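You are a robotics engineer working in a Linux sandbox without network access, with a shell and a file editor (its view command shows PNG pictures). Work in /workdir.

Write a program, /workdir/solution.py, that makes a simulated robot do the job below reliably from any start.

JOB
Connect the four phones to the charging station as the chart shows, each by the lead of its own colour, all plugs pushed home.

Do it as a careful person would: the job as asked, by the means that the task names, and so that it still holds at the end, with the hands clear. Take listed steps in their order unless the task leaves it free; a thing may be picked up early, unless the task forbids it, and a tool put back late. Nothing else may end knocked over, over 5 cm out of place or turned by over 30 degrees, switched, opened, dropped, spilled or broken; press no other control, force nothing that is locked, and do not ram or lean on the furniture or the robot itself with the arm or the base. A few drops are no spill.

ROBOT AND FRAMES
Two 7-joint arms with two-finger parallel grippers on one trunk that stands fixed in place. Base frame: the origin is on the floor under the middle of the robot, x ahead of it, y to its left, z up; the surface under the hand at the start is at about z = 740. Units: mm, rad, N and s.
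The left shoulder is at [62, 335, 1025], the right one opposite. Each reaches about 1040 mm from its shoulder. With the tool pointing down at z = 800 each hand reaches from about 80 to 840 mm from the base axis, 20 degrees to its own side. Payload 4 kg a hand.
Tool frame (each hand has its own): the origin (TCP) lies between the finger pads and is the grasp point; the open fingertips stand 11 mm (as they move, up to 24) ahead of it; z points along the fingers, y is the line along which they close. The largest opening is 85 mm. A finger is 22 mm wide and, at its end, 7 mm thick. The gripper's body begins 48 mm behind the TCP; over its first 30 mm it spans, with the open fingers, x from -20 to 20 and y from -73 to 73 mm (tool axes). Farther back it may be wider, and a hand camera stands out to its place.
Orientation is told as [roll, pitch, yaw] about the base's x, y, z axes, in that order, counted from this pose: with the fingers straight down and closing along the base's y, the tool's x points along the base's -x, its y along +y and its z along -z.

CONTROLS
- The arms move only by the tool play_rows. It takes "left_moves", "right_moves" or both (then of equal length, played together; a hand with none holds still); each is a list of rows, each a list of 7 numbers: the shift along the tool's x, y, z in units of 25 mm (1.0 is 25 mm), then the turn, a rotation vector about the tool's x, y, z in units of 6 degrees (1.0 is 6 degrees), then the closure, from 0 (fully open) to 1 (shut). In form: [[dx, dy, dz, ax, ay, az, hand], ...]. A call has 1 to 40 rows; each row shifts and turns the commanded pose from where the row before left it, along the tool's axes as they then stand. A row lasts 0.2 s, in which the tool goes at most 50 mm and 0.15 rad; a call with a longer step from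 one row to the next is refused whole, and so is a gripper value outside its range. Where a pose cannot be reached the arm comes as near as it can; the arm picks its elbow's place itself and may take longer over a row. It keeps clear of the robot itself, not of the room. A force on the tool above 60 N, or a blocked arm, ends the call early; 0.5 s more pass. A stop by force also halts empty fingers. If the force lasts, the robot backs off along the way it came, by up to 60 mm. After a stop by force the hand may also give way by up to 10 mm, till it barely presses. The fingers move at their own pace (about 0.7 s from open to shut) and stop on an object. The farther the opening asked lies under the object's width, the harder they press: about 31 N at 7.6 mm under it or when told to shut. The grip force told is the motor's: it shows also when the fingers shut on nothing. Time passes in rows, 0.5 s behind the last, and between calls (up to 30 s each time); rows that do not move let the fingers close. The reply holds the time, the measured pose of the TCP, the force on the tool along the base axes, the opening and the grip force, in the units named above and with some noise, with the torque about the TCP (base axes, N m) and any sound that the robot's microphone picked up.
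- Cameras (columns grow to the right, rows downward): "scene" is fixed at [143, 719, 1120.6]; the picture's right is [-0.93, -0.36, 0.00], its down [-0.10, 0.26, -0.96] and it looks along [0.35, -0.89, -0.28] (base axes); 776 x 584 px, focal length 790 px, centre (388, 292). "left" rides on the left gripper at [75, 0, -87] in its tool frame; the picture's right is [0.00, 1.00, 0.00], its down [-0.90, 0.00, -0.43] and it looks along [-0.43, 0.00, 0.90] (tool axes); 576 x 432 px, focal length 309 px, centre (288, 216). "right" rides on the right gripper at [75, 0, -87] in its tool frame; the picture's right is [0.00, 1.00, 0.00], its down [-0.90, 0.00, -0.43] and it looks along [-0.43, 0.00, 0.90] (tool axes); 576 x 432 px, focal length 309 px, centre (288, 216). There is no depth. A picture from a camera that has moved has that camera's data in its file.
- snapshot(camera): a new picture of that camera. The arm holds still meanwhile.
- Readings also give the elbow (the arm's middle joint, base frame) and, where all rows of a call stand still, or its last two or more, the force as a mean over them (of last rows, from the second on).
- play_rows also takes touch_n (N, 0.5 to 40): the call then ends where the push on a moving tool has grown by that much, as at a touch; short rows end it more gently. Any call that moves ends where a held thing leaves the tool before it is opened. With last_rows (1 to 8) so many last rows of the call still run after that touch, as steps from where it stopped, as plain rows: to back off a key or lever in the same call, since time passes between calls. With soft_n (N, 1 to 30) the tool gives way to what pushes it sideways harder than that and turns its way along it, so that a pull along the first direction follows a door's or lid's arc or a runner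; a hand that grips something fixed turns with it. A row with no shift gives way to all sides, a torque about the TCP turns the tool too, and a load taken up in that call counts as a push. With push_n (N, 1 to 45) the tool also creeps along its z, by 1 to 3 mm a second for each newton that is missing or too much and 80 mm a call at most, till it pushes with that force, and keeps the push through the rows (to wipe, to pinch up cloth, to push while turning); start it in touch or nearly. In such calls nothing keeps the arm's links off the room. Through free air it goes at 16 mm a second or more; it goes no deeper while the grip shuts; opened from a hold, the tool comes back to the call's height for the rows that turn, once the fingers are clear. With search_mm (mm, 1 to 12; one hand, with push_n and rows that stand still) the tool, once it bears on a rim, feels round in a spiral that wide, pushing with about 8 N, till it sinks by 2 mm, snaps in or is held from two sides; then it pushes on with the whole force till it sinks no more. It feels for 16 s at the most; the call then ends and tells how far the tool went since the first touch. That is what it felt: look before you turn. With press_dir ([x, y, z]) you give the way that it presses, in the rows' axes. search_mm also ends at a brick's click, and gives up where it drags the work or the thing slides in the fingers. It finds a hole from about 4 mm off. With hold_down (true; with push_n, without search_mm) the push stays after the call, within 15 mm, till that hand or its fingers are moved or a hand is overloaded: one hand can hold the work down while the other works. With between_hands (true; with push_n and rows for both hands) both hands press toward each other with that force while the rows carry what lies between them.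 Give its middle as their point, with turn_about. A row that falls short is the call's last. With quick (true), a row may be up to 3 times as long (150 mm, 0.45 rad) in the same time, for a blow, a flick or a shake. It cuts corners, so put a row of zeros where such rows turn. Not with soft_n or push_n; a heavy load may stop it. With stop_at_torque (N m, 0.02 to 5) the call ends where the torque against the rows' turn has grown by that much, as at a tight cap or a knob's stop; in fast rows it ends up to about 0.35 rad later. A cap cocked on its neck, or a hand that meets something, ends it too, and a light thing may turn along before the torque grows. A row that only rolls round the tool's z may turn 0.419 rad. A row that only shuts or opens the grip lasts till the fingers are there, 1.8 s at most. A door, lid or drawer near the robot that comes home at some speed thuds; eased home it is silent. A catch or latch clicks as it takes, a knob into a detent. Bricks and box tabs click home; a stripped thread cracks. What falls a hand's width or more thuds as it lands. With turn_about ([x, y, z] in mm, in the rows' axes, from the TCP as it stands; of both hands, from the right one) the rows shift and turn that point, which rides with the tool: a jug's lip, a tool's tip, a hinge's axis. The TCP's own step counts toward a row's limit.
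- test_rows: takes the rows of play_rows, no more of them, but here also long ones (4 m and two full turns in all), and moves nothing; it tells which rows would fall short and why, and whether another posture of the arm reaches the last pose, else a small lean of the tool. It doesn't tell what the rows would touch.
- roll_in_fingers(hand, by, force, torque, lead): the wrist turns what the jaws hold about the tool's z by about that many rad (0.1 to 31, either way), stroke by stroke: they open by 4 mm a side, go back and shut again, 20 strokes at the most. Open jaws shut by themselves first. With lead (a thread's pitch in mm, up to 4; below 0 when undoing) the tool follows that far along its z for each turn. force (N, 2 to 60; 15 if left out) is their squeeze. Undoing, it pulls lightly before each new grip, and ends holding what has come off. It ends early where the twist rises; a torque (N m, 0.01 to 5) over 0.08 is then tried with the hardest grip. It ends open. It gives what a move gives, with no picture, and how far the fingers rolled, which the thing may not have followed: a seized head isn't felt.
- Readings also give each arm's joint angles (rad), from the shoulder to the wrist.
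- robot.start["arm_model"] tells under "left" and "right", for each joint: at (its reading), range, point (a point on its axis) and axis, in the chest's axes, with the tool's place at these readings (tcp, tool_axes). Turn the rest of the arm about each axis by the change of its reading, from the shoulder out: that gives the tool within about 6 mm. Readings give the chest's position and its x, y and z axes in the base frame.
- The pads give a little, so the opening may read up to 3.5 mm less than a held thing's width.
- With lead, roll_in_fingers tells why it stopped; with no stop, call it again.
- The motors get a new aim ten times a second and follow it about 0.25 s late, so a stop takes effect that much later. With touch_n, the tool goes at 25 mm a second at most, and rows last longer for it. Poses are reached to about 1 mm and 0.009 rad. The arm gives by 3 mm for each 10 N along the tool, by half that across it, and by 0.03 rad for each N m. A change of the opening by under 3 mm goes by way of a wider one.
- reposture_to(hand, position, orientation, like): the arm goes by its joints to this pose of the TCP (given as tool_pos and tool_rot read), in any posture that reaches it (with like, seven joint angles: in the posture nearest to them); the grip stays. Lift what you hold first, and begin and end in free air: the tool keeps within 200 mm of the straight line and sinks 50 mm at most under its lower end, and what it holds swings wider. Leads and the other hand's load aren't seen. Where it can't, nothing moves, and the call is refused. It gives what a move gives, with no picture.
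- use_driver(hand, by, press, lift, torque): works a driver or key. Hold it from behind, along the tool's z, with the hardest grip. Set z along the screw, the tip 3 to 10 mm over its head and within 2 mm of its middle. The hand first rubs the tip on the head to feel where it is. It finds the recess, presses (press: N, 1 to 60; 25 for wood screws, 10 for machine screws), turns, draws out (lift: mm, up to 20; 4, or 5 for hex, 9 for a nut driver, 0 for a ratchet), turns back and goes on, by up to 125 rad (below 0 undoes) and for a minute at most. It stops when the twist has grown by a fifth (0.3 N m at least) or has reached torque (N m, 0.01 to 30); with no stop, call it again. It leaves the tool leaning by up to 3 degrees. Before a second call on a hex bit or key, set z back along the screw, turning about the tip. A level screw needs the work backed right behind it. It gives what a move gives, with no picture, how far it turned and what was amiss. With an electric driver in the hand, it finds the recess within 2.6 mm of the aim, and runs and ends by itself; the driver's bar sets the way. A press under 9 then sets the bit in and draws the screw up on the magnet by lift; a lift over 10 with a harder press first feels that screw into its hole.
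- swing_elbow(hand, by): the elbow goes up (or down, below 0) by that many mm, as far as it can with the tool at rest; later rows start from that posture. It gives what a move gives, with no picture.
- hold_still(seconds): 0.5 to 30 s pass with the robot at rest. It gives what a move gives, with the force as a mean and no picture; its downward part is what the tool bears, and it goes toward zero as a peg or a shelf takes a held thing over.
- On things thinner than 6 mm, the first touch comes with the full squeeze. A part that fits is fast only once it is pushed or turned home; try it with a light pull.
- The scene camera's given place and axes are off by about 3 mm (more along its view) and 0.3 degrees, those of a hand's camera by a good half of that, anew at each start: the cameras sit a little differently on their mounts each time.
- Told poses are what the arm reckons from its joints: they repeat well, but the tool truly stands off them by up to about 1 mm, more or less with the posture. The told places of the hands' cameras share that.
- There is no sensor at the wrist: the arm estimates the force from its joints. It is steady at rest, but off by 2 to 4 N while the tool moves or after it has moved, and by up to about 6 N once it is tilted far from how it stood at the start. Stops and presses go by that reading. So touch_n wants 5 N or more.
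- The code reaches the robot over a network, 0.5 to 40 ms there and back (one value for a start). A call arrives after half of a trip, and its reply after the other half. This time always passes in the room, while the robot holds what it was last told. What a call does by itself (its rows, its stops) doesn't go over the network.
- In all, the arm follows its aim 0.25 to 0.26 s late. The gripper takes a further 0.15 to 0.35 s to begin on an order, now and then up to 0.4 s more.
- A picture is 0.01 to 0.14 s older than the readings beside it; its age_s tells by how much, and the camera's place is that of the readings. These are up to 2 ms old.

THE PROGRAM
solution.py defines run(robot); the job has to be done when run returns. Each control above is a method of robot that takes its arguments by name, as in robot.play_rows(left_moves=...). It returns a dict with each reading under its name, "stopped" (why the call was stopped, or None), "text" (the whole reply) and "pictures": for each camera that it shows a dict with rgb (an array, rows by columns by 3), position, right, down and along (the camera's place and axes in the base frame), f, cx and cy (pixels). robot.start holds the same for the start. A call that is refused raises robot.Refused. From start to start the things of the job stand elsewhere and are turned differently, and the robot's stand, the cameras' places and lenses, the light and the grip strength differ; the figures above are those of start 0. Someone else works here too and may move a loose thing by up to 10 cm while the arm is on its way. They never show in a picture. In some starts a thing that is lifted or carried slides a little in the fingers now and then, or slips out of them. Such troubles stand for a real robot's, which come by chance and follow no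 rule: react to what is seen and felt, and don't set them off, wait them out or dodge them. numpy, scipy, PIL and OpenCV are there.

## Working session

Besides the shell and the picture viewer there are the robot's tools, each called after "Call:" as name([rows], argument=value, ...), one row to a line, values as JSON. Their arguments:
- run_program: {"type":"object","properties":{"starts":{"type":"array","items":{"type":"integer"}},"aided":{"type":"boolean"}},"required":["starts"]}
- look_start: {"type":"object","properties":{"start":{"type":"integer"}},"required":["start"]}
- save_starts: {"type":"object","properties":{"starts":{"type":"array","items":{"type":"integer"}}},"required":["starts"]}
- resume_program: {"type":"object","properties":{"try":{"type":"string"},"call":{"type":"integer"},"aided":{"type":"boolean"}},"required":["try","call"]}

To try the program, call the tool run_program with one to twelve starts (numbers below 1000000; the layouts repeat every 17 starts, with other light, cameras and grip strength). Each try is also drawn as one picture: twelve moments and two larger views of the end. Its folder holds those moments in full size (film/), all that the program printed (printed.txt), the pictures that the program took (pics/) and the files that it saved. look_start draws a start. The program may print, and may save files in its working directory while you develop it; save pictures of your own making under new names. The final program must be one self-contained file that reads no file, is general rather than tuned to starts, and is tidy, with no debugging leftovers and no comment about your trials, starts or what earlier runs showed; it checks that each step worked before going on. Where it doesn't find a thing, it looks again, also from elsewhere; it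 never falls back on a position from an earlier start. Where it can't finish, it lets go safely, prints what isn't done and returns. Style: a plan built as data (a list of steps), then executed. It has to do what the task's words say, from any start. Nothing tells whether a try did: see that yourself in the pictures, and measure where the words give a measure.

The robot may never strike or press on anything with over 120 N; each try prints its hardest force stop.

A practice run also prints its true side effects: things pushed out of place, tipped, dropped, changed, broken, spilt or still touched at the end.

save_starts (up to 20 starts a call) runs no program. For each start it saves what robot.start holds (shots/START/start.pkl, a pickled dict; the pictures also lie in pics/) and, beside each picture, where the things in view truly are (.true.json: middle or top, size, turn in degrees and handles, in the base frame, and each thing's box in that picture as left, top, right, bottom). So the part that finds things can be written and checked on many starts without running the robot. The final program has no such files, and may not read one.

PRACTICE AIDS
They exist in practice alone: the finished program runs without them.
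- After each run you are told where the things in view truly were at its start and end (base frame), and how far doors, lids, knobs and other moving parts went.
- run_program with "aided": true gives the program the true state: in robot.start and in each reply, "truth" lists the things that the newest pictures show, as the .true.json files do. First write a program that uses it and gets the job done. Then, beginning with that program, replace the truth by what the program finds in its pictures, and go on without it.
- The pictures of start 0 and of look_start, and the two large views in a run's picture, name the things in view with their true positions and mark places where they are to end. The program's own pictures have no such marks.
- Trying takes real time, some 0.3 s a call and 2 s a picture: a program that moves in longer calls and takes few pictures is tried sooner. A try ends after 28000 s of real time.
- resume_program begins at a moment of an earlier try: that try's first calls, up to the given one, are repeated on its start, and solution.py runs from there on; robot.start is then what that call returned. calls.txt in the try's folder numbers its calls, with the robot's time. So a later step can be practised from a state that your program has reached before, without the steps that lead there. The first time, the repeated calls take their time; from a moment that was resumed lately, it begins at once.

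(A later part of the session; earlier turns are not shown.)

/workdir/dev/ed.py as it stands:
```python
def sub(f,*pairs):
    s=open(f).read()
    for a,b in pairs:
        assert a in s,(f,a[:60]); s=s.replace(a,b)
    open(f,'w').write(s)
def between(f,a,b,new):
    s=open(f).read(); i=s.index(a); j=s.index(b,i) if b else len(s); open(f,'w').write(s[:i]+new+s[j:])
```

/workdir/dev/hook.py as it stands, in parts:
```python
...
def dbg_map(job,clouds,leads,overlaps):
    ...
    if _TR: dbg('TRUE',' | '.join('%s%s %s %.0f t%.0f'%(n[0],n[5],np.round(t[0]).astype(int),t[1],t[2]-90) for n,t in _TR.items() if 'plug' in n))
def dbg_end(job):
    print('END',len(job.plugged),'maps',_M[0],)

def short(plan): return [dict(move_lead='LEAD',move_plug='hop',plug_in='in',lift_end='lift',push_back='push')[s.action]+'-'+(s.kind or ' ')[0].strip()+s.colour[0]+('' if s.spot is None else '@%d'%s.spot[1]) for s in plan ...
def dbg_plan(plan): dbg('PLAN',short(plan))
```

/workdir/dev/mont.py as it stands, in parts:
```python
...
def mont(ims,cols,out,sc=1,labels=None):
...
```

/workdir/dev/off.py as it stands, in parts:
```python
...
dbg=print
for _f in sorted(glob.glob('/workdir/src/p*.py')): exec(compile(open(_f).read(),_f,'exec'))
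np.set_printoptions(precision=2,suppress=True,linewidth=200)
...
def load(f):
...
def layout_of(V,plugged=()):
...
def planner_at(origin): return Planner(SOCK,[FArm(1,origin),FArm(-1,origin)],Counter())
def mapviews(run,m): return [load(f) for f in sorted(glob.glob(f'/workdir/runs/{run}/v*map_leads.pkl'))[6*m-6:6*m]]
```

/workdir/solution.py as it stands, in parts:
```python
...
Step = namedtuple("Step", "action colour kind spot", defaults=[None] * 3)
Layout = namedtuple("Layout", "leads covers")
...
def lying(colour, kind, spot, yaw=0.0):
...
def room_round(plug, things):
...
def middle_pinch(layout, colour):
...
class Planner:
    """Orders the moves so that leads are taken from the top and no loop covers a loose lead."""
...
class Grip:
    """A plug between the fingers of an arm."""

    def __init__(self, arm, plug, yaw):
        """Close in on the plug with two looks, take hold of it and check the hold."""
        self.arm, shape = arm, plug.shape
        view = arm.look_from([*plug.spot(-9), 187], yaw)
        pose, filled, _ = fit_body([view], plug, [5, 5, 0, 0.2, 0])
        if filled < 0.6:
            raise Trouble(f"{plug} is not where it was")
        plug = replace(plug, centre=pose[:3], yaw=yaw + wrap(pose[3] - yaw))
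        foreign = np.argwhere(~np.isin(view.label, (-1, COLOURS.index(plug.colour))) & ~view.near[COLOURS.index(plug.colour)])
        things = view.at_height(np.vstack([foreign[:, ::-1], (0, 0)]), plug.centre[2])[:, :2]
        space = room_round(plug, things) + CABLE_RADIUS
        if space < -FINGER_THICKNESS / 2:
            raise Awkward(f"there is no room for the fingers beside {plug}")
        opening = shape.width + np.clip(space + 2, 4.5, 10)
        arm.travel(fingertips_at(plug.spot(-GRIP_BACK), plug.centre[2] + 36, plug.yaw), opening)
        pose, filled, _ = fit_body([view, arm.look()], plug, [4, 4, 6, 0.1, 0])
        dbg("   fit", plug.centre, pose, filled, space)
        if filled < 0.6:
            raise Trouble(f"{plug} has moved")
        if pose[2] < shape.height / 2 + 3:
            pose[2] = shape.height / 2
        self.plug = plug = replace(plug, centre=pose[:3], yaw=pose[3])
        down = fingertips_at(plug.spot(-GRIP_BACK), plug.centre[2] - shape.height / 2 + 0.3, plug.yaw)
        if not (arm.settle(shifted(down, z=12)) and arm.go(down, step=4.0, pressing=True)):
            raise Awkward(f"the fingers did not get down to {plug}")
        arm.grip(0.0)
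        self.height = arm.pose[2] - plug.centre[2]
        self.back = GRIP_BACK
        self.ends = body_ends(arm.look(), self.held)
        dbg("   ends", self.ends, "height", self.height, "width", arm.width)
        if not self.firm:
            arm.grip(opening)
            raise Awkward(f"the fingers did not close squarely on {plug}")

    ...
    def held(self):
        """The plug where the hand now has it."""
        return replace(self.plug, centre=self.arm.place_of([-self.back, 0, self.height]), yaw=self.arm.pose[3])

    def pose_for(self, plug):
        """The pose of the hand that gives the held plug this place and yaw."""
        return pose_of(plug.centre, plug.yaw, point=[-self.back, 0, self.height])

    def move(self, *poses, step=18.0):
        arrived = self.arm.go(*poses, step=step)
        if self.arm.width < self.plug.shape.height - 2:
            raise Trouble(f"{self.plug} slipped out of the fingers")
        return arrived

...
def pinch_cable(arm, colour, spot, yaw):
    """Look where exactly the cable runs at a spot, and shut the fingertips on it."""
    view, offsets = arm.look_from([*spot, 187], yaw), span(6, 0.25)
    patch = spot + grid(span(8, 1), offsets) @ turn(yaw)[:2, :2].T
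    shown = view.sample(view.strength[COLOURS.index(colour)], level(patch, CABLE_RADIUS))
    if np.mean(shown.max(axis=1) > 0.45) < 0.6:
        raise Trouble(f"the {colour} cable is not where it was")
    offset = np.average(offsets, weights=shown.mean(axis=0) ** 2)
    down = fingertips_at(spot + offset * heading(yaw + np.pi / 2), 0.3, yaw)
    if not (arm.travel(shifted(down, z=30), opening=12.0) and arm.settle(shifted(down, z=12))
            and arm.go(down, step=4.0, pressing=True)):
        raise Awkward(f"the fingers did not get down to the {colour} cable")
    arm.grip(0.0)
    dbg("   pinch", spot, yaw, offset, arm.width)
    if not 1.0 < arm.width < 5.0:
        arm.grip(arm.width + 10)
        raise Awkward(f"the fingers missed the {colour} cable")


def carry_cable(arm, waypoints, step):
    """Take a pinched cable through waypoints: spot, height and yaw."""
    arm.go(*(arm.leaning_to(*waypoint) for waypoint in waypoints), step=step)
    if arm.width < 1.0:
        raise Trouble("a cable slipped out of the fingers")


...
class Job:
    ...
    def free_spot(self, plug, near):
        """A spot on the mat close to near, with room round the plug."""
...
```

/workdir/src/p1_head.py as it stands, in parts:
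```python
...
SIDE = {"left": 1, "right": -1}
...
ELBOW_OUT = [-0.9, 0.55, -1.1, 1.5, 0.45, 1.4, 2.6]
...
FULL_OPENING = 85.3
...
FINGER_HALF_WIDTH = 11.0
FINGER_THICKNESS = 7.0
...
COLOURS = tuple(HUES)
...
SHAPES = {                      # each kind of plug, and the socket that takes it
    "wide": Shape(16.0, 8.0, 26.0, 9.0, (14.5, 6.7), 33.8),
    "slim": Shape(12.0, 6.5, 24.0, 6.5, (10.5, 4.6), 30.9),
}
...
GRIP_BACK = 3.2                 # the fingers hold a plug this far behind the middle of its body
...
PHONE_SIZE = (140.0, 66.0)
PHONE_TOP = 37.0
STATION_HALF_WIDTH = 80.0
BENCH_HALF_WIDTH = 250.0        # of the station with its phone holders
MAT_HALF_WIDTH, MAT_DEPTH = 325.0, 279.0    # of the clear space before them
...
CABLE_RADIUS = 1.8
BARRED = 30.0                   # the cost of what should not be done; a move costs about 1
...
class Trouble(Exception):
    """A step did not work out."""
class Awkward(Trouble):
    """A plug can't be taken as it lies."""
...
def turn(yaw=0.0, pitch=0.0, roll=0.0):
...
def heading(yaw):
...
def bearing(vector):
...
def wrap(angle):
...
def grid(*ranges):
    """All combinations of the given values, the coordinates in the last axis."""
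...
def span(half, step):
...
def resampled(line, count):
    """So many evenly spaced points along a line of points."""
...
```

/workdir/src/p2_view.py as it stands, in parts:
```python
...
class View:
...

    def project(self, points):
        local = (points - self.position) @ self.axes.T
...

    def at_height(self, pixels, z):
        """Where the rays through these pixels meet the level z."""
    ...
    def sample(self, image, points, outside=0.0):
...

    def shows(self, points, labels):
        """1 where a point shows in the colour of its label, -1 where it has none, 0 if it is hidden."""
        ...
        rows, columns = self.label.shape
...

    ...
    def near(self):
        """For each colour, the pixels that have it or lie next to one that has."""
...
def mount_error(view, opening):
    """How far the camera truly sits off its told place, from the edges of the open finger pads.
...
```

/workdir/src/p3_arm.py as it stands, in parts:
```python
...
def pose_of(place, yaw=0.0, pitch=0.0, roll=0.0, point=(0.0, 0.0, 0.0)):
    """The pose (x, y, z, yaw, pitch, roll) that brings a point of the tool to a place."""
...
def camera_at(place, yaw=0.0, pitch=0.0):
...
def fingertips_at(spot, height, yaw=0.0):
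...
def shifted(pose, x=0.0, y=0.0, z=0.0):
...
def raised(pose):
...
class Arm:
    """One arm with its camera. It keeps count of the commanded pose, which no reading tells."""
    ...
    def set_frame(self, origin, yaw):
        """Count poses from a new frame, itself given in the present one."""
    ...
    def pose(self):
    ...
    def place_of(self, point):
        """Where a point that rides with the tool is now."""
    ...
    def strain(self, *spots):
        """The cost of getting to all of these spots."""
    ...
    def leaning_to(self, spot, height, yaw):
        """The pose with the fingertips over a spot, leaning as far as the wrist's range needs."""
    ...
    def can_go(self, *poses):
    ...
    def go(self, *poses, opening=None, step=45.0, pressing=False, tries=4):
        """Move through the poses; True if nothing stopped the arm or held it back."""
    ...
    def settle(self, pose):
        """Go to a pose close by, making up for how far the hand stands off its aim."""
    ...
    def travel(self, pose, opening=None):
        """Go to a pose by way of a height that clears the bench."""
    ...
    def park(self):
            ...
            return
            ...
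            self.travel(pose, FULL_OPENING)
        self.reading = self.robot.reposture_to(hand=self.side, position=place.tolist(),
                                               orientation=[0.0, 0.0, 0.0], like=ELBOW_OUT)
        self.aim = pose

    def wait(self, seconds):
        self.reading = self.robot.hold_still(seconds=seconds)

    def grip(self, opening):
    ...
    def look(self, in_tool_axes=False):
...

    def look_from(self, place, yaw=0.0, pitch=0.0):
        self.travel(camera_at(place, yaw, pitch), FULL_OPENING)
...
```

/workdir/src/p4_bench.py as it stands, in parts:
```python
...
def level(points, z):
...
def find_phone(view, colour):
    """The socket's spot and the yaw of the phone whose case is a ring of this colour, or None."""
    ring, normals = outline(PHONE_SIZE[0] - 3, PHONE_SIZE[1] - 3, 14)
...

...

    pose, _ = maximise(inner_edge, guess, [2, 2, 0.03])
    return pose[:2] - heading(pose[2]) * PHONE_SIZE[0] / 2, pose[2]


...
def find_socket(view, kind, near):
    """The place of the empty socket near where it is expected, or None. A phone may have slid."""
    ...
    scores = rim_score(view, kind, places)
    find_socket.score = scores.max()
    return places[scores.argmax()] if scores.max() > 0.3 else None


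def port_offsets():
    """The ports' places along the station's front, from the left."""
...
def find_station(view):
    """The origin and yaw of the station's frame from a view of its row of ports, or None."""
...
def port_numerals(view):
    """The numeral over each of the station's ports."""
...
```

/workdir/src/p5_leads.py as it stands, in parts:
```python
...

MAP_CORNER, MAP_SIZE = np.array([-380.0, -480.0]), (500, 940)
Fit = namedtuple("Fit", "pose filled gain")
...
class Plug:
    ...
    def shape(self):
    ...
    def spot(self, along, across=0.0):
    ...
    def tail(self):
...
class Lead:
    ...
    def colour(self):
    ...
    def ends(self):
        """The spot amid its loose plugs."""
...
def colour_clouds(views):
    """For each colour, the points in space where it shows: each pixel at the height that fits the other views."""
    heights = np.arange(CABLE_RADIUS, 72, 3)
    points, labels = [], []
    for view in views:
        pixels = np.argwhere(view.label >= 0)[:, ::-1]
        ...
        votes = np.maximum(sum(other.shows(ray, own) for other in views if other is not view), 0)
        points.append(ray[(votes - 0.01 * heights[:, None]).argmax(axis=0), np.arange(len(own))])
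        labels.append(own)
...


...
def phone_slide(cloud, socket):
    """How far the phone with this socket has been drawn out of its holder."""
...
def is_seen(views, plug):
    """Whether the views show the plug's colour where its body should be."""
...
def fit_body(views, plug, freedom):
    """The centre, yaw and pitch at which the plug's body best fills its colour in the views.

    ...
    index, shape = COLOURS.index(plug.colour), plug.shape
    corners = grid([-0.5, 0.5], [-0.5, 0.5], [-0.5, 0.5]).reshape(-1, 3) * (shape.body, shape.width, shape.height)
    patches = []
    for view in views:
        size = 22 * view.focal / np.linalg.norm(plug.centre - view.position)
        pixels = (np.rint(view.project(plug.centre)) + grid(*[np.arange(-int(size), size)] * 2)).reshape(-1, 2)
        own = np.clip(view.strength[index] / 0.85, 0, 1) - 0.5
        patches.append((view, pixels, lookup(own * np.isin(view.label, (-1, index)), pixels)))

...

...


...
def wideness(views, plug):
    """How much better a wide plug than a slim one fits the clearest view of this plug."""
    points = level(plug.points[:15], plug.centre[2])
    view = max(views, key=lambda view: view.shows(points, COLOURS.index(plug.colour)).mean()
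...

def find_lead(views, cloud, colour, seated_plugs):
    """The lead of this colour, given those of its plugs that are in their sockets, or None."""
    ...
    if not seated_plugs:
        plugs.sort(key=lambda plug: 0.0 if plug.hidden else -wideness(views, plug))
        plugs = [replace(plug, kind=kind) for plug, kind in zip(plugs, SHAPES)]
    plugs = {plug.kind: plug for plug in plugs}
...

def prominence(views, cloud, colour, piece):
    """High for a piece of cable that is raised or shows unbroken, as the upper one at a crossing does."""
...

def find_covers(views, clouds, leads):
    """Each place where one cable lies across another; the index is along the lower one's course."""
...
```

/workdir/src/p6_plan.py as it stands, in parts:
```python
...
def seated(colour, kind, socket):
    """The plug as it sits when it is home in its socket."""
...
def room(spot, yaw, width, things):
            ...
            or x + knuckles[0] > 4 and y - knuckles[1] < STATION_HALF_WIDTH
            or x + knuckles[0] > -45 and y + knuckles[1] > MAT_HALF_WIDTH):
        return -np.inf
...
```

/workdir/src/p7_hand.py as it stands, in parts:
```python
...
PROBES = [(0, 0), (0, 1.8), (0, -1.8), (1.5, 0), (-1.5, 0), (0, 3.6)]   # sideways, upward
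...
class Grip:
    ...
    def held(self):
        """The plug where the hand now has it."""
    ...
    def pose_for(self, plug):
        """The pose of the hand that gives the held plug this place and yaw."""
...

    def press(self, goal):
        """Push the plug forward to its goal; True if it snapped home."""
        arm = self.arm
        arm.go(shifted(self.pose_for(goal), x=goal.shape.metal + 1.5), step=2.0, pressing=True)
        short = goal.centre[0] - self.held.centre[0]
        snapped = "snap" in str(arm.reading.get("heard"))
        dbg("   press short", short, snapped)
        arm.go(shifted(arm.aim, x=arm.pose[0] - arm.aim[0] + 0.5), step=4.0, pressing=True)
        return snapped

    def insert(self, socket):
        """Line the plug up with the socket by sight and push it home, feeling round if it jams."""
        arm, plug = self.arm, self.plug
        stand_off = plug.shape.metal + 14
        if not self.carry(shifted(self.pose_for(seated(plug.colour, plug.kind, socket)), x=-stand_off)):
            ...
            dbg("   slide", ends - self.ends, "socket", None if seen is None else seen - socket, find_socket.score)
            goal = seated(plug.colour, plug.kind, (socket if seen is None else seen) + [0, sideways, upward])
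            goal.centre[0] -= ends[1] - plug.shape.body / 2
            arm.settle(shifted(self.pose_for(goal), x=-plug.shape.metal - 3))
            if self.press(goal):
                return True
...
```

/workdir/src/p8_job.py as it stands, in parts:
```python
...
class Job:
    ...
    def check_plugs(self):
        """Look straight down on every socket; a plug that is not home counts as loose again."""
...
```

View /workdir/v/a.png

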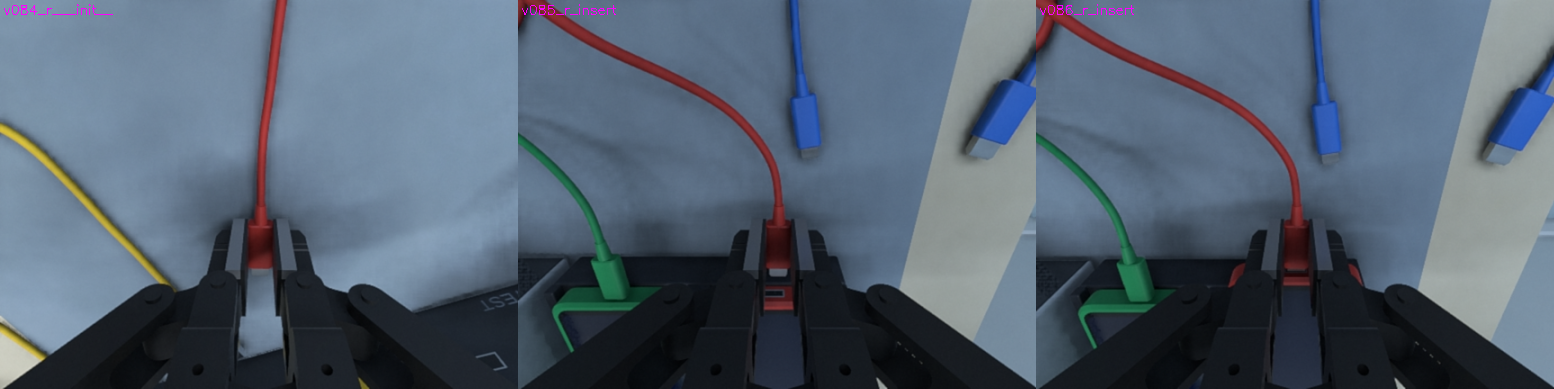

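```bash
cd /workdir/dev; cat > t.py <<'EOF'
from off import *
V=mapviews('017_start3',2)
v=[v for v in V if abs(v.position[0]+81)<2 and v.position[1]>0][0]
for k in SHAPES:
  for st in ([-86,328,3.5],[-88,325,4]):
    print(k,fit_body([v],Plug('green',k,np.array(st,float),-.52),[5,5,0,.3,0]))
q=v.project(np.array([-88,325,4.])).astype(int); print(v.strength[1][q[1],q[0]-14:q[0]+14])
EOF
python3 t.py
```

```text
wide Fit(pose=array([-86.34, 326.95,   3.5 ,  -0.58,   0.  ]), filled=np.float64(0.6966395658458201), gain=np.float64(160.20880288689747))
wide Fit(pose=array([-86.17, 326.75,   4.  ,  -0.56,   0.  ]), filled=np.float64(0.6958542204143465), gain=np.float64(159.59468965089405))
slim Fit(pose=array([-86.16, 326.62,   3.5 ,  -0.52,   0.  ]), filled=np.float64(0.8484437661155056), gain=np.float64(197.7575410044177))
slim Fit(pose=array([-86.15, 326.41,   4.  ,  -0.52,   0.  ]), filled=np.float64(0.8477289295920326), gain=np.float64(197.90518207689854))
[-0.   -0.   -0.   -0.   -0.    0.    0.3   0.62  0.82  0.84  0.78  0.72  0.7   0.71  0.72  0.73  0.74  0.73  0.74  0.73  0.75  0.76  0.75  0.77  0.77  0.78  0.77  0.73]
```

```bash
cd /workdir/dev; python3 - <<'EOF'
from ed import *
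S='/workdir/src/'
sub(S+'p5_leads.py',
("np.array([-380.0, -480.0]), (500, 940)","np.array([-380.0, -450.0]), (500, 900)"),
("(votes - 0.01 * heights[:, None])","(votes - doubt[:, None])"),
("    points, labels = [], []\n","    doubt = np.interp(heights, [0, 6, 15, 72], [0, 0.06, 0.5, 0.75])\n    points, labels = [], []\n"),
("    corners = grid([-0.5, 0.5], [-0.5, 0.5], [-0.5, 0.5]).reshape(-1, 3) * (shape.body, shape.width, shape.height)\n",
"""    box, size = grid(*[[-0.5, 0.5]] * 3).reshape(-1, 3), np.array([shape.body, shape.width, shape.height])
    corners = np.vstack([box * (size - [0, 3, 0]), box * (size - [0, 0, 3])])   # its long edges are rounded
"""),
("""        size = 22 * view.focal / np.linalg.norm(plug.centre - view.position)
        pixels = (np.rint(view.project(plug.centre)) + grid(*[np.arange(-int(size), size)] * 2)).reshape(-1, 2)
""","""        reach = int(22 * view.focal / np.linalg.norm(plug.centre - view.position))
        pixels = (np.rint(view.project(plug.centre)) + grid(*[span(reach, 1)] * 2)).reshape(-1, 2)
"""),
("""        plugs.sort(key=lambda plug: 0.0 if plug.hidden else -wideness(views, plug))
""","""        left = max(plugs, key=lambda plug: plug.centre[1])
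        plugs.sort(key=lambda plug: wideness(views, plug) + 0.15 * (plug is left), reverse=True)
"""),
("""    points = level(plug.points[:15]""","""    if plug.hidden:
        return 0.0
    points = level(plug.points[:15]"""))
between(S+'p5_leads.py',"def prominence","def find_covers",'''def wholeness(views, cloud, colour, piece):
    """High for a piece of cable that shows unbroken, as the upper one at a crossing does."""
    middle = piece.mean(axis=0)
    height = np.median(cloud[np.argsort(np.linalg.norm(cloud[:, :2] - middle, axis=1))[:60], 2])
    view = min(views, key=lambda view: np.linalg.norm(view.position[:2] - middle))
    across = heading(bearing(piece[-1] - piece[0]) + np.pi / 2) * span(3.5, 0.5)[:, None, None]
    strip, own = resampled(piece, 25) + across, view.strength[COLOURS.index(colour)]
    return min(max(view.sample(own, level(strip, z)).max(axis=0).min() for z in (3.0, height)), 0.7)


''')
sub(S+'p5_leads.py',("prominence(","wholeness("))
between(S+'p7_hand.py',"    def press(","    def insert(",'''    def press(self, goal):
        """Push the plug forward to its goal, working it in if it sticks; True once it is in."""
        arm, metal = self.arm, goal.shape.metal
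        for beyond, (sideways, upward) in zip((1.5, 4, 5, 5, 5), PROBES):
            arm.go(shifted(self.pose_for(goal), metal + beyond, sideways / 2, upward / 2), step=2.0, pressing=True)
            snapped = "snap" in str(arm.reading.get("heard"))
            entered = goal.centre[0] - self.held.centre[0] < metal - 1.5
            dbg("   press short", goal.centre[0] - self.held.centre[0], snapped)
            if snapped or not entered:
                break
        arm.go(shifted(arm.aim, x=arm.pose[0] - arm.aim[0] + 0.5), step=4.0, pressing=True)
        return snapped

''')
sub(S+'p7_hand.py',("""            goal = seated(plug.colour, plug.kind, (socket if seen is None else seen) + [0, sideways, upward])
            goal.centre[0] -= ends[1] - plug.shape.body / 2
            arm.settle(shifted(self.pose_for(goal), x=-plug.shape.metal - 3))
""","""            nearer, aside, _ = np.zeros(3) if seen is None else seen - socket
            goal = seated(plug.colour, plug.kind, socket + [plug.shape.body / 2 - ends[1], aside + sideways, upward])
            arm.settle(shifted(self.pose_for(goal), x=nearer - plug.shape.metal - 3))
"""))
sub(S+'p6_plan.py',("y + knuckles[1] > MAT_HALF_WIDTH)","y + knuckles[1] > MAT_HALF_WIDTH and spot[1] < 0)"))
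EOF
cat > t.py <<'EOF'
from off import *
for run,ms in (('017_start3',(1,2,4,8)),('017_start9',(1,3,7))):
  for m in ms:
    V=mapviews(run,m); C,Lo=layout_of(V)
    print(run,m,[(p.kind[0]+p.colour[0],int(p.centre[1]),round(float(wideness(V,p)),2)) for l in Lo.leads.values() for p in l.loose],[(c[0],c[1],round(float(c[3]),2)) for c in Lo.covers])
EOF
time python3 t.py
```

```text
017_start3 1 [('wr', -22, 0.15), ('sr', -104, -0.38), ('wg', 164, 0.17), ('sg', 62, -0.53), ('wy', -184, 0.18), ('sy', -284, -0.13), ('wb', 198, 0.22), ('sb', 98, -0.35)] [('blue', 'green', 0.7)]
017_start3 2 [('wr', -22, 0.13), ('sr', -104, -0.38), ('wg', 328, -0.04), ('sg', 240, -0.08), ('wy', -184, 0.18), ('sy', -284, -0.12), ('wb', 224, 0.21), ('sb', 292, -0.47)] [('green', 'blue', 0.65)]
017_start3 4 [('wr', -68, 0.15), ('sr', -142, -0.42), ('wg', 112, 0.14), ('sg', 206, -0.57), ('wy', -184, 0.18), ('sy', -284, -0.12), ('wb', 224, 0.2), ('sb', 292, -0.49)] []
017_start3 8 [('wr', -68, 0.14), ('sr', -142, -0.42), ('wy', -184, 0.18), ('sy', -284, -0.12), ('wb', 318, 0.05), ('sb', 224, -0.32)] []
017_start9 1 [('wr', -20, 0.22), ('sr', -120, -0.27), ('wg', 260, 0.19), ('sg', 172, -0.47), ('wy', -42, 0.19), ('sy', -140, -0.28), ('wb', 16, 0.21), ('sb', -82, -0.35)] [('yellow', 'red', 0.7), ('blue', 'red', 0.62), ('yellow', 'blue', 0.7)]
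017_start9 3 [('wr', -20, 0.19), ('sr', -118, -0.33), ('wg', 260, 0.19), ('sg', 172, -0.44), ('wy', -210, 0.21), ('sy', -296, -0.06), ('wb', -170, 0.2), ('sb', -268, -0.3)] [('blue', 'yellow', 0.7)]
017_start9 7 [('wg', 344, 0.09), ('sg', 248, -0.4), ('wy', -210, 0.22), ('sy', -296, -0.06), ('wb', 292, 0.16), ('sb', 204, -0.25)] [('blue', 'green', 0.7)]
real	0m25.260s
user	0m21.551s
sys	0m0.351s
```

```bash
cd /workdir; grep -h "home?" runs/01[0157]*/log.txt | awk '{print $3,$4,$6,$7,$8,$9}' | sort | uniq -c | sort -k2,2 -k5,5n | column -c 200; cd dev; cat > t.py <<'EOF'
from off import *
ims=[]
for run in ('017_start3','015_start3','015_start13'):
  for f in sorted(glob.glob(f'/workdir/runs/{run}/v*check_plugs.pkl')):
    v=load(f); P=grid(np.arange(12,-40,-.25),v.position[1]-span(22,.25),[36])[:,:,0]
    ims.append(np.stack([v.sample(v.rgb[...,i],P) for i in range(3)],-1).astype(np.uint8))
mont(ims,8,'/workdir/v/a.png',1)
EOF
python3 t.py
```

```text
bash: column: command not found
```

View /workdir/v/a.png

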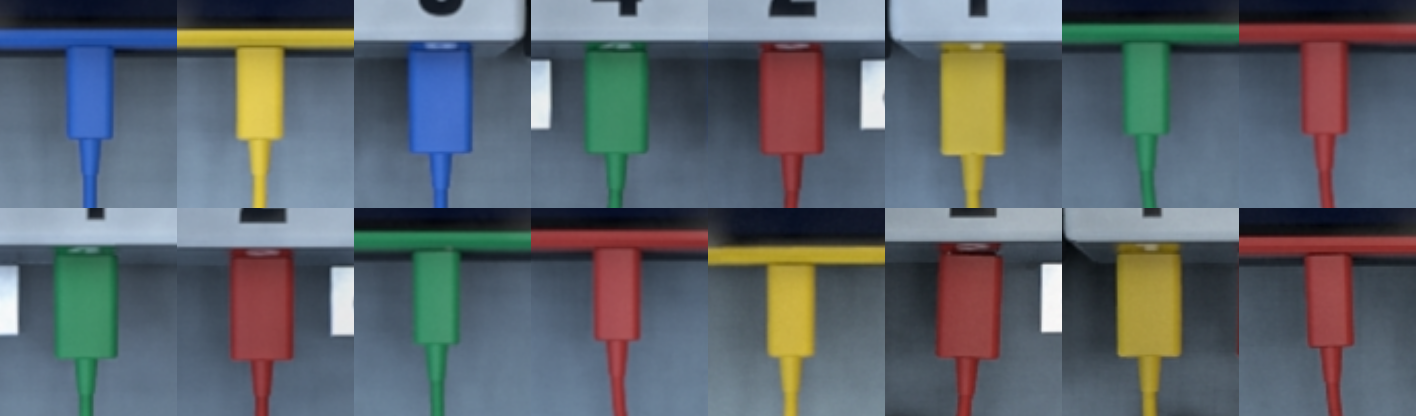

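```bash
cd /workdir; cat > src/p7_hand.py <<'EOF'
# ---------------------------------------------------------------- handling plugs and cables

PROBES = [(0, 0), (0, 1.8), (0, -1.8), (1.5, 0), (-1.5, 0), (0, 3.6)]   # sideways, upward


def body_ends(view, plug):
    """Where the top of the plug's body is seen to begin and end, counted from its centre."""
    shape, along = plug.shape, span(24, 0.2)
    lines = grid(along, [2.2 - shape.width / 2, shape.width / 2 - 2.2], [shape.height / 2])[:, :, 0]
    shown = view.sample(view.strength_of(plug.colour), plug.centre + lines @ turn(plug.yaw).T)
    rise = ndimage.gaussian_filter1d(shown.mean(axis=1), 2, order=1)
    rear = np.argmax(rise * (np.abs(along + shape.body / 2 + 3) < 8))
    front = np.argmax(-rise * (np.abs(along - shape.body / 2) < 8))
    return along[[rear, front]]


def is_home(view, plug):
    """Whether a view from straight above a socket shows the plug's body right up against it."""
    shape, along = plug.shape, plug.shape.body / 2 + span(6, 0.2) - 2
    beside = np.outer([-1, 1], shape.width / 2 + np.array([4.5, 6, 7.5])).ravel()
    lines = plug.centre + grid(along, beside, [shape.height / 2])[:, :, 0]
    shown = view.sample(view.strength_of(plug.colour) if plug.kind == "slim" else view.grey, lines)
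    face = along[ndimage.gaussian_filter1d(shown.mean(axis=1), 2, order=1).argmax()]
    gap = face - body_ends(view, plug)[0] - shape.body
    dbg("   home?", plug, round(face - shape.body / 2, 1), round(gap, 1))
    return is_seen([view], plug) and gap < 1.5


class Grip:
    """A plug between the fingers of an arm."""

    def __init__(self, arm, plug, yaw):
        """Close in on the plug with two looks, take hold of it and check the hold."""
        self.arm, shape = arm, plug.shape
        view = arm.look_from([*plug.spot(-9), 187], yaw)
        pose, filled, _ = fit_body([view], plug, [5, 5, 0, 0.2, 0])
        if filled < 0.6:
            raise Trouble(f"{plug} is not where it was")
        plug = replace(plug, centre=pose[:3], yaw=yaw + wrap(pose[3] - yaw))
        space = room_round(plug, view.spots_of_others(plug.colour, plug.centre[2])) + CABLE_RADIUS
        if space < -FINGER_THICKNESS / 2 and not plug.plugged:
            raise Awkward(f"there is no room for the fingers beside {plug}")
        opening = shape.width + np.clip(space + 2, 4.5, 10)
        arm.travel(fingertips_at(plug.spot(-GRIP_BACK), plug.centre[2] + 36, plug.yaw), opening)
        pose, filled, _ = fit_body([view, arm.look()], plug, [4, 4, 0 if plug.plugged else 6, 0.1, 0])
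        dbg("   fit", plug.centre, pose, filled, space)
        if filled < 0.6:
            raise Trouble(f"{plug} has moved")
        if pose[2] < shape.height / 2 + 3:
            pose[2] = shape.height / 2
        self.plug = plug = replace(plug, centre=pose[:3], yaw=pose[3])
        down = fingertips_at(plug.spot(-GRIP_BACK), plug.centre[2] - shape.height / 2 + 0.3, plug.yaw)
        if not (arm.settle(shifted(down, z=12)) and arm.go(down, step=4.0, pressing=True)):
            raise Awkward(f"the fingers did not get down to {plug}")
        arm.grip(0.0)
        self.height = arm.pose[2] - plug.centre[2]
        if not self.firm:
            dbg("   width", arm.width)
            arm.grip(opening)
            raise Awkward(f"the fingers did not close squarely on {plug}")

    @property
    def firm(self):
        return abs(self.arm.width - self.plug.shape.width) < 0.8

    @property
    def held(self):
        """The plug where the hand now has it."""
        centre = self.arm.place_of([-GRIP_BACK, 0, self.height])
        return replace(self.plug, centre=centre, yaw=self.arm.pose[3])

    def pose_for(self, plug):
        """The pose of the hand that gives the held plug this place and yaw."""
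        return pose_of(plug.centre, plug.yaw, point=[-GRIP_BACK, 0, self.height])

    def carry(self, pose):
        arrived = self.arm.go(raised(self.arm.aim), raised(pose), pose, step=18.0)
        if self.arm.width < self.plug.shape.height - 2:
            raise Trouble(f"{self.plug} slipped out of the fingers")
        return arrived

    def release(self):
        self.arm.grip(self.plug.shape.width + 8)
        self.arm.go(shifted(self.arm.aim, x=-3, z=45), step=15.0)

    def set_down(self, spot):
        down = shifted(self.pose_for(lying(self.plug.colour, self.plug.kind, spot)), z=0.5)
        if self.carry(shifted(down, z=12)):
            self.arm.go(down, step=5.0, pressing=True)
        self.release()

    def press(self, goal):
        """Push the plug forward to its goal, working it in if it sticks; True once it is in."""
        arm, shape, pose = self.arm, goal.shape, self.pose_for(goal)
        for beyond, (sideways, upward) in zip((1.5, 4, 5, 5, 5), PROBES):
            arm.go(shifted(pose, shape.metal + beyond, sideways / 2, upward / 2), step=2.0, pressing=True)
            snapped, depth = "snap" in str(arm.reading.get("heard")), arm.pose[0] - pose[0] + shape.metal
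            dbg("   press short", shape.metal - depth, snapped)
            if snapped or depth < 1.5:
                break
        arm.go(shifted(arm.aim, x=arm.pose[0] - arm.aim[0] + 0.5), step=4.0, pressing=True)
        if snapped or depth < 1.5:
            return snapped
        rear = self.held.centre[0] + body_ends(arm.look(), self.held)[0]
        dbg("   rear", rear - goal.tail[0])
        return rear > goal.tail[0] - shape.metal / 2

    def insert(self, socket):
        """Line the plug up with the socket by sight and push it home, feeling round if it misses."""
        arm, plug, shape = self.arm, self.plug, self.plug.shape
        stand_off = shape.metal + 14
        if not self.carry(shifted(self.pose_for(seated(plug.colour, plug.kind, socket)), x=-stand_off)):
            return False
        for sideways, upward in PROBES:
            if not self.firm:
                break
            view = arm.look()
            slid = body_ends(view, self.held)[1] - shape.body / 2
            seen = find_socket(view, plug.kind, socket)
            farther, aside, _ = np.zeros(3) if seen is None else seen - socket
            dbg("   slide", slid, "socket", None if seen is None else (seen - socket)[:2])
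            goal = seated(plug.colour, plug.kind, socket + [-slid, aside + sideways, upward])
            arm.settle(shifted(self.pose_for(goal), x=farther - shape.metal - 3))
            if self.press(goal):
                return True
            arm.go(shifted(self.pose_for(goal), x=-stand_off), step=5.0)
        return False


def pinch_cable(arm, colour, spot, yaw):
    """Look where exactly the cable runs at a spot, and shut the fingertips on it."""
    view, offsets = arm.look_from([*spot, 187], yaw), span(8, 0.25)
    patch = spot + grid(span(8, 1), offsets) @ turn(yaw)[:2, :2].T
    shown = view.sample(view.strength_of(colour), level(patch, CABLE_RADIUS))
    if np.mean(shown.max(axis=1) > 0.45) < 0.6:
        raise Trouble(f"the {colour} cable is not where it was")
    offset = np.average(offsets, weights=shown.mean(axis=0) ** 2)
    down = fingertips_at(spot + offset * heading(yaw + np.pi / 2), 0.0, yaw)
    if not (arm.travel(shifted(down, z=30), opening=12.0) and arm.settle(shifted(down, z=12))
            and arm.go(down, step=4.0, pressing=True)):
        raise Awkward(f"the fingers did not get down to the {colour} cable")
    arm.grip(0.0)
    dbg("   pinch", spot, offset, arm.width)
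    if not 1.0 < arm.width < 5.0:
        arm.grip(arm.width + 10)
        raise Awkward(f"the fingers missed the {colour} cable")


def carry_cable(arm, waypoints, step=8.0):
    """Take a pinched cable through waypoints: spot, height and yaw."""
    arm.go(*(arm.leaning_to(*waypoint) for waypoint in waypoints), step=step)
    if arm.width < 1.0:
        raise Trouble("a cable slipped out of the fingers")


EOF
cat > src/p8_job.py <<'EOF'
# ---------------------------------------------------------------- the job

MOST_STEPS = 40
MOST_PRESSES = 2                # on a plug that is in its socket but doesn't look home
CARRYING = 285.0                # the height of a lead's middle while its plugs hang clear
HOISTING = [(0.1, 60), (0.3, 120), (0.6, 170), (0.75, 215), (0.75, CARRYING)]   # way to its plugs, height
LAYING = [(10, 230), (0, 175), (-40, 140), (-100, 80), (-135, 6)]               # ahead of its plugs, height
MAP_VIEWS = [(-65, 0, 285, 0.27), (-160, 0, 285, 0.45), (-160, 190, 285, 0.45), (-80, 230, 285, 0.05)]
MORE_VIEWS = [(-230, 0, 285, 0.45), (-110, 100, 285, 0.45), (-150, 330, 285, 0.45)]   # camera's place, pitch


class Job:
    """What the robot knows of the job, and the steps that it can take."""

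    def __init__(self, robot):
        self.robot = robot
        self.arms = [Arm(robot, side) for side in SIDE]
        self.numerals, self.sockets, self.layout = None, {}, None
        self.plugged, self.checked = set(), set()
        self.handicaps, self.presses = Counter(), Counter()

    def park(self, but=None):
        for arm in self.arms:
            if arm is not but:
                arm.park()

    def sole_arm(self, spot):
        """The arm that is nearest to a spot, with the other one out of its way."""
        arm = min(self.arms, key=lambda arm: arm.strain(spot))
        self.park(but=arm)
        return arm

    def home(self, colour, kind):
        return seated(colour, kind, self.sockets[colour, kind])

    # ------------------------------------------------------------ looking

    def find_phones(self):
        """Look down on the table till all phones are seen; their row gives a first frame."""
        spots = {}
        for place in ([400, 0, 510], [480, 110, 480], [450, -90, 480], [300, 40, 480]):
            view = self.arms[0].look_from(place)
            found = {colour: find_phone(view, colour) for colour in COLOURS if colour not in spots}
            spots.update({colour: spot for colour, spot in found.items() if spot is not None})
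            if len(spots) == len(COLOURS):
                break
        else:
            raise Trouble("not all of the phones can be seen")
        row = sorted(spots.values(), key=lambda spot: spot[1])
        middle, across = np.mean(row, axis=0), bearing(row[-1] - row[0])
        for arm in self.arms:
            arm.set_frame(np.r_[middle, 0], across - np.pi / 2)
        for colour, spot in spots.items():
            offset = (spot - middle) @ heading(across)
            self.sockets[colour, "slim"] = np.array([PHONE_SET_BACK, offset, SHAPES["slim"].socket_z])

    def line_up_arms(self):
        """Each arm measures its camera's mount, then finds the station and the sockets on its side."""
        for arm in self.arms:
            arm.measure_mount([(-240, 100), (-200, 170), (-270, 20), (-170, 60)])
            for *place, pitch in ((-135, 0, 125, -0.6), (-105, 10, 160, -0.35), (-160, -15, 125, -0.7)):
                if station := find_station(arm.look_from(place, pitch=pitch)):
                    break
            else:
                raise Trouble("the station's ports can't be seen")
            arm.set_frame(*station)
            self.numerals = port_numerals(arm.look())
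            mine = [socket for socket in self.sockets.values() if socket[1] * arm.sign > 0]
            view = arm.look_from([-105, np.mean(mine, axis=0)[1], 160], pitch=-0.35)
            for socket in mine:
                if (seen := find_socket(view, "slim", socket)) is not None:
                    dbg("socket", socket, seen)
                    socket[1] = seen[1]
            arm.park()

    def read_chart(self):
        arm, chart = self.sole_arm([0, 0]), {}
        for *place, pitch in ((-130, 0, 290, -0.9), (-70, 50, 250, -0.9),
                              (-70, -50, 250, -0.9), (-160, 0, 220, -1.1)):
            chart.update(read_chart(arm.look_from(place, pitch=pitch), self.numerals))
            if len(set(chart.values())) == len(COLOURS):
                break
        else:
            raise Trouble("the chart can't be read")
        print("chart:", ", ".join(f"{colour} to port {chart[colour] + 1}" for colour in COLOURS))
        for colour, port in chart.items():
            self.sockets[colour, "wide"] = np.array([0, port_offsets()[port], SHAPES["wide"].socket_z])

    def survey(self, places):
        """Views from these places, each hand looking on its own side and the nearer one in the middle."""
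        central, views = min(self.arms, key=lambda arm: arm.strain([0, 0])), []
        for arm in sorted(self.arms, key=lambda arm: arm.aim[2]):
            views += [arm.look_from([x, arm.sign * y, z], pitch=pitch)
                      for x, y, z, pitch in places if y or arm is central]
            arm.park()
        return views

    def map_leads(self, views, clouds):
        """Work out where each plug is and how the cables lie, with more views where that is in doubt."""
        def leads_in(clouds):
            found = [find_lead(views, cloud, colour, [self.home(*key) for key in self.plugged if key[0] == colour])
                     for colour, cloud in clouds.items()]
            return {lead.colour: lead for lead in found if lead}

        self.plugged = {key for key in self.plugged if is_seen(views, self.home(*key))}
        leads = leads_in(clouds)
        if len(leads) < len(COLOURS) or any(plug.hidden for lead in leads.values() for plug in lead.loose):
            views += self.survey(MORE_VIEWS)
            clouds = colour_clouds(views)
            leads = leads_in(clouds)
        for cover in find_covers(views, clouds, leads):
            if cover.certainty < 0.35:
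                spot = leads[cover.lower].course[cover.index]
                views.append(self.sole_arm(spot).look_from([*spot, 187]))
        self.park()
        self.layout = Layout(leads, find_covers(views, clouds, leads))
        dbg("   covers", [(c.upper[0], c.lower[0], int(c.index), round(float(c.certainty), 2)) for c in self.layout.covers])
        dbg_map(self, clouds, *self.layout)

    def check_plugs(self):
        """Look straight down on every socket that has its plug; gives the steps that are still needed."""
        for key in sorted(self.plugged, key=lambda key: self.sockets[key][1]):
            socket = self.sockets[key]
            view = self.sole_arm(socket).look_from([-1, socket[1], 200], pitch=0.25)
            if is_home(view, self.home(*key)):
                self.checked.add(key)
        return [Step("press_home", *key) for key in sorted(self.plugged - self.checked)
                if self.presses[key] < MOST_PRESSES]

    # ------------------------------------------------------------ taking hold

    def choose_hand(self, spot, yaws, *goals):
        """The arm and its yaw for a grip at a spot; one that also reaches the goals is preferred."""
        def effort(choice):
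            arm, yaw = choice
            return arm.strain(spot, *goals) + abs(yaw - 0.9 * arm.sign) / 40

        choices = [(arm, wrap(yaw) + 2 * np.pi * turns)
                   for arm in self.arms for yaw in yaws for turns in (0, arm.sign)]
        for arm, yaw in sorted(choices, key=effort):
            way = camera_at([*spot, 187], yaw), fingertips_at(spot, 0, yaw - 0.08 * arm.sign)
            if -1.4 < yaw * arm.sign < 5.0 and arm.can_go(*way):
                return arm, yaw
        raise Awkward("neither hand can get at a lead")

    def take(self, plug, goal):
        arm, yaw = self.choose_hand(plug.spot(-GRIP_BACK), [plug.yaw], goal)
        return Grip(arm, plug, yaw)

    def let_go(self):
        """Lay down on the mat what a hand may still hold, and open it."""
        for arm in self.arms:
            if arm.opening == 0:
                if arm.width > 1.0:
                    x, y, z, yaw = arm.aim[:4]
                    spot = [np.clip(x - 0.5 * z, -220, -90), y]
                    arm.go(arm.leaning_to(spot, z / 2, yaw), arm.leaning_to(spot, 4, yaw), step=8.0)
                arm.grip(arm.width + 10)

    def forgive(self, colour):
        """What failed with a lead may work now that it lies anew."""
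        for kind in (*SHAPES, None):
            self.handicaps[colour, kind] = 0

    # ------------------------------------------------------------ the steps of a plan

    def plug_in(self, colour, kind, _):
        plug = self.layout.leads[colour].plugs[kind]
        if np.linalg.norm(plug.centre - self.home(colour, kind).centre) > 12:
            grip = self.take(plug, self.home(colour, kind).tail)
            if not grip.insert(self.sockets[colour, kind]):
                grip.set_down(free_spot(self.layout, plug))
                raise Trouble(f"{plug} did not go in")
            grip.release()
        else:
            self.press_home(colour, kind, None)
        self.plugged.add((colour, kind))
        self.forgive(colour)

    def press_home(self, colour, kind, _):
        """Push a plug the rest of its way in."""
        self.presses[colour, kind] += 1
        home = self.home(colour, kind)
        grip = self.take(replace(home, centre=home.centre - [3, 0, 0]), home.tail)
        grip.press(replace(home, centre=np.r_[home.centre[0], grip.held.centre[1:]]))
        grip.release()

    def move_plug(self, colour, kind, spot):
        self.take(self.layout.leads[colour].plugs[kind], spot).set_down(spot)
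        self.forgive(colour)

    def move_lead(self, colour, _, spot):
        """Lift a lead by its middle over the others, and lay it down with its plugs round a spot."""
        ends, pinch = self.layout.leads[colour].ends, middle_pinch(self.layout, colour)
        arm, yaw = self.choose_hand(pinch.spot, [pinch.yaw, pinch.yaw + np.pi], (pinch.spot + ends) / 2, spot)
        untwisted = np.pi / 2 * np.sign(np.cos(yaw - pinch.yaw))
        turned = arm.sign * (arm.sign * untwisted % (2 * np.pi))
        laying = [(spot + [ahead, 0], height, turned) for ahead, height in LAYING]
        pinch_cable(arm, colour, pinch.spot, yaw)
        carry_cable(arm, [(pinch.spot + way * (ends - pinch.spot), height, yaw) for way, height in HOISTING])
        carry_cable(arm, [(spot - [15, 0], CARRYING, turned), laying[0]], step=12.0)
        arm.wait(2.0)
        carry_cable(arm, laying[1:])
        arm.grip(14.0)
        self.forgive(colour)

    def lift_end(self, colour, kind, spot):
        """Lift a plug that can't be taken as it lies by its cable, and lay it down at a spot."""
        ends, pinch = self.layout.leads[colour].ends, end_pinch(self.layout, colour, kind)
        arm, yaw = self.choose_hand(pinch.spot, [pinch.yaw, pinch.yaw + np.pi], spot)
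        turned = arm.sign * np.clip(arm.sign * (yaw - bearing(ends - pinch.spot)), -0.6, 4.8)
        length, over = pinch.length, 0.7 * ends + 0.3 * pinch.spot
        first, last = spot + [15, 0], spot + [15 - 0.85 * length, 0]
        pinch_cable(arm, colour, pinch.spot, yaw)
        carry_cable(arm, [(over, 0.8 * length, yaw), (over, length + 60, yaw), (first, length + 60, turned)])
        carry_cable(arm, [(first, length - 10, turned), ((spot + last) / 2, 0.6 * length, turned), (last, 4, turned)])
        arm.grip(14.0)
        self.forgive(colour)

    def push_back(self, colour, kind, spot):
        """Slide a phone whose socket is at a spot back into its holder, a finger to each side of that."""
        socket = self.sockets[colour, kind]
        arm = self.sole_arm(socket)
        home = fingertips_at(socket - [FINGER_HALF_WIDTH - 2, 0, 0], socket[2] - 3)
        if arm.travel(shifted(home, x=spot[0] - 10), opening=28.0):
            arm.go(home, shifted(home, x=-6), step=4.0, pressing=True)

    # ------------------------------------------------------------ planning and carrying out

    def next_steps(self):
        """Look at the bench and give the steps that are left, in their order."""
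        self.checked = set()
        views = self.survey(MAP_VIEWS)
        clouds = colour_clouds(views)
        for colour, cloud in clouds.items():
            socket = self.sockets[colour, "slim"]
            if slide := phone_slide(cloud, socket):
                dbg_map(self, clouds, {}, None)
                return [Step("push_back", colour, "slim", socket[:2] - [slide, 0])]
        self.map_leads(views, clouds)
        return Planner(self.sockets, self.arms, self.handicaps).plan(self.layout) or self.check_plugs()

    def connect_leads(self):
        """Take the first step of the plan, then look and plan afresh: cables seldom lie as foreseen."""
        for _ in range(MOST_STEPS):
            steps = self.next_steps()
            dbg_plan(steps)
            if not steps:
                return
            action, colour, kind, spot = steps[0]
            try:
                getattr(self, action)(colour, kind, spot)
            except (Trouble, self.robot.Refused) as trouble:
                print(f"{trouble}; looking again")
                dbg("TROUBLE", trouble)
                self.let_go()
                self.handicaps[colour, kind] += BARRED if isinstance(trouble, Awkward) else 1.5
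        raise Trouble("too many steps have failed")

    def report(self):
        missing = [str(Plug(colour, kind, None, 0.0)) for colour in COLOURS for kind in SHAPES
                   if (colour, kind) not in (self.checked or self.plugged)]
        print(f"not done: {', '.join(missing)} not home" if missing else "done: all plugs are home")


def run(robot):
    job = Job(robot)
    plan = [job.park, job.find_phones, job.line_up_arms, job.read_chart, job.connect_leads]
    try:
        for step in plan:
            step()
    except (Trouble, robot.Refused) as trouble:
        print(f"giving up: {trouble}")
    job.let_go()
    job.park()
    job.report()
    dbg_end(job)
EOF
cd dev; python3 - <<'EOF'
from ed import *
import re
S='/workdir/src/'
sub(S+'p1_head.py',("PHONE_TOP = 37.0\n","PHONE_TOP = 37.0\nPHONE_SET_BACK = 0.6            # of a phone in its holder, from the station's front\n"))
sub(S+'p2_view.py',('''    def project(''','''    def strength_of(self, colour):
        return self.strength[COLOURS.index(colour)]

    def project('''),
('''    def shows(''','''    def spots_of_others(self, colour, z):
        """Where things of any other colour than this show, taken to be at the level z."""
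        pixels = np.argwhere((self.label >= 0) & ~self.near[COLOURS.index(colour)])[:, ::-1]
        return self.at_height(pixels, z)[:, :2]

    def shows('''))
sub(S+'p3_arm.py',('''    def look_from(''','''    def measure_mount(self, spots):
        """Over a spot of plain mat on this arm's side, find how its camera sits and what grey is."""
        for x, y in spots:
            self.travel(camera_at([x, self.sign * y, 187]), FULL_OPENING)
            view = self.look(in_tool_axes=True)
            self.mat, error = view.mat, mount_error(view, self.width)
            if error:
                self.camera_shift, self.camera_turn = error
                return

    def look_from('''),
('''        self.reading = self.robot.reposture_to(hand=self.side, position=place.tolist(),
                                               orientation=[0.0, 0.0, 0.0], like=ELBOW_OUT)
        self.aim = pose
''','''        try:
            self.reading = self.robot.reposture_to(hand=self.side, position=place.tolist(),
                                                   orientation=[0.0, 0.0, 0.0], like=ELBOW_OUT)
            self.aim = pose
        except self.robot.Refused:
            self.travel(pose)
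'''))
sub(S+'p4_bench.py',("    find_socket.score = scores.max()\n",""),("PHONE_SIZE[0] / 2, pose[2]\n","PHONE_SIZE[0] / 2\n"),("The socket's spot and the yaw of the phone","The spot of the socket of the phone"),("view.strength[COLOURS.index(colour)]","view.strength_of(colour)"))
sub(S+'p5_leads.py',("view.strength[COLOURS.index(colour)]","view.strength_of(colour)"))
sub('hook.py',("push_back='push'","push_back='push',press_home='press'"),("def dbg_end","MOST_STEPS=26\ndef dbg_end"))
between('off.py',"def mapviews",None,'''def mapviews(run,m):
    cur=[]
    for l in open(f'/workdir/runs/{run}/log.txt'):
        if 'LOOK' in l and ('map_leads' in l or 'survey' in l): cur.append(l.split()[1])
        if l.startswith('MAP'):
            if int(l.split()[1])==m: return [load(f'/workdir/runs/{run}/{n}.pkl') for n in cur]
            cur=[]
''')
EOF
cd ..; sh build.sh; python3 -c "import ast;ast.parse(open('solution.py').read())"; du -sh runs; df -h . | tail -1
```

```text
2.9G	runs
/dev/vda        252G  4.4G   77G   6% /
```

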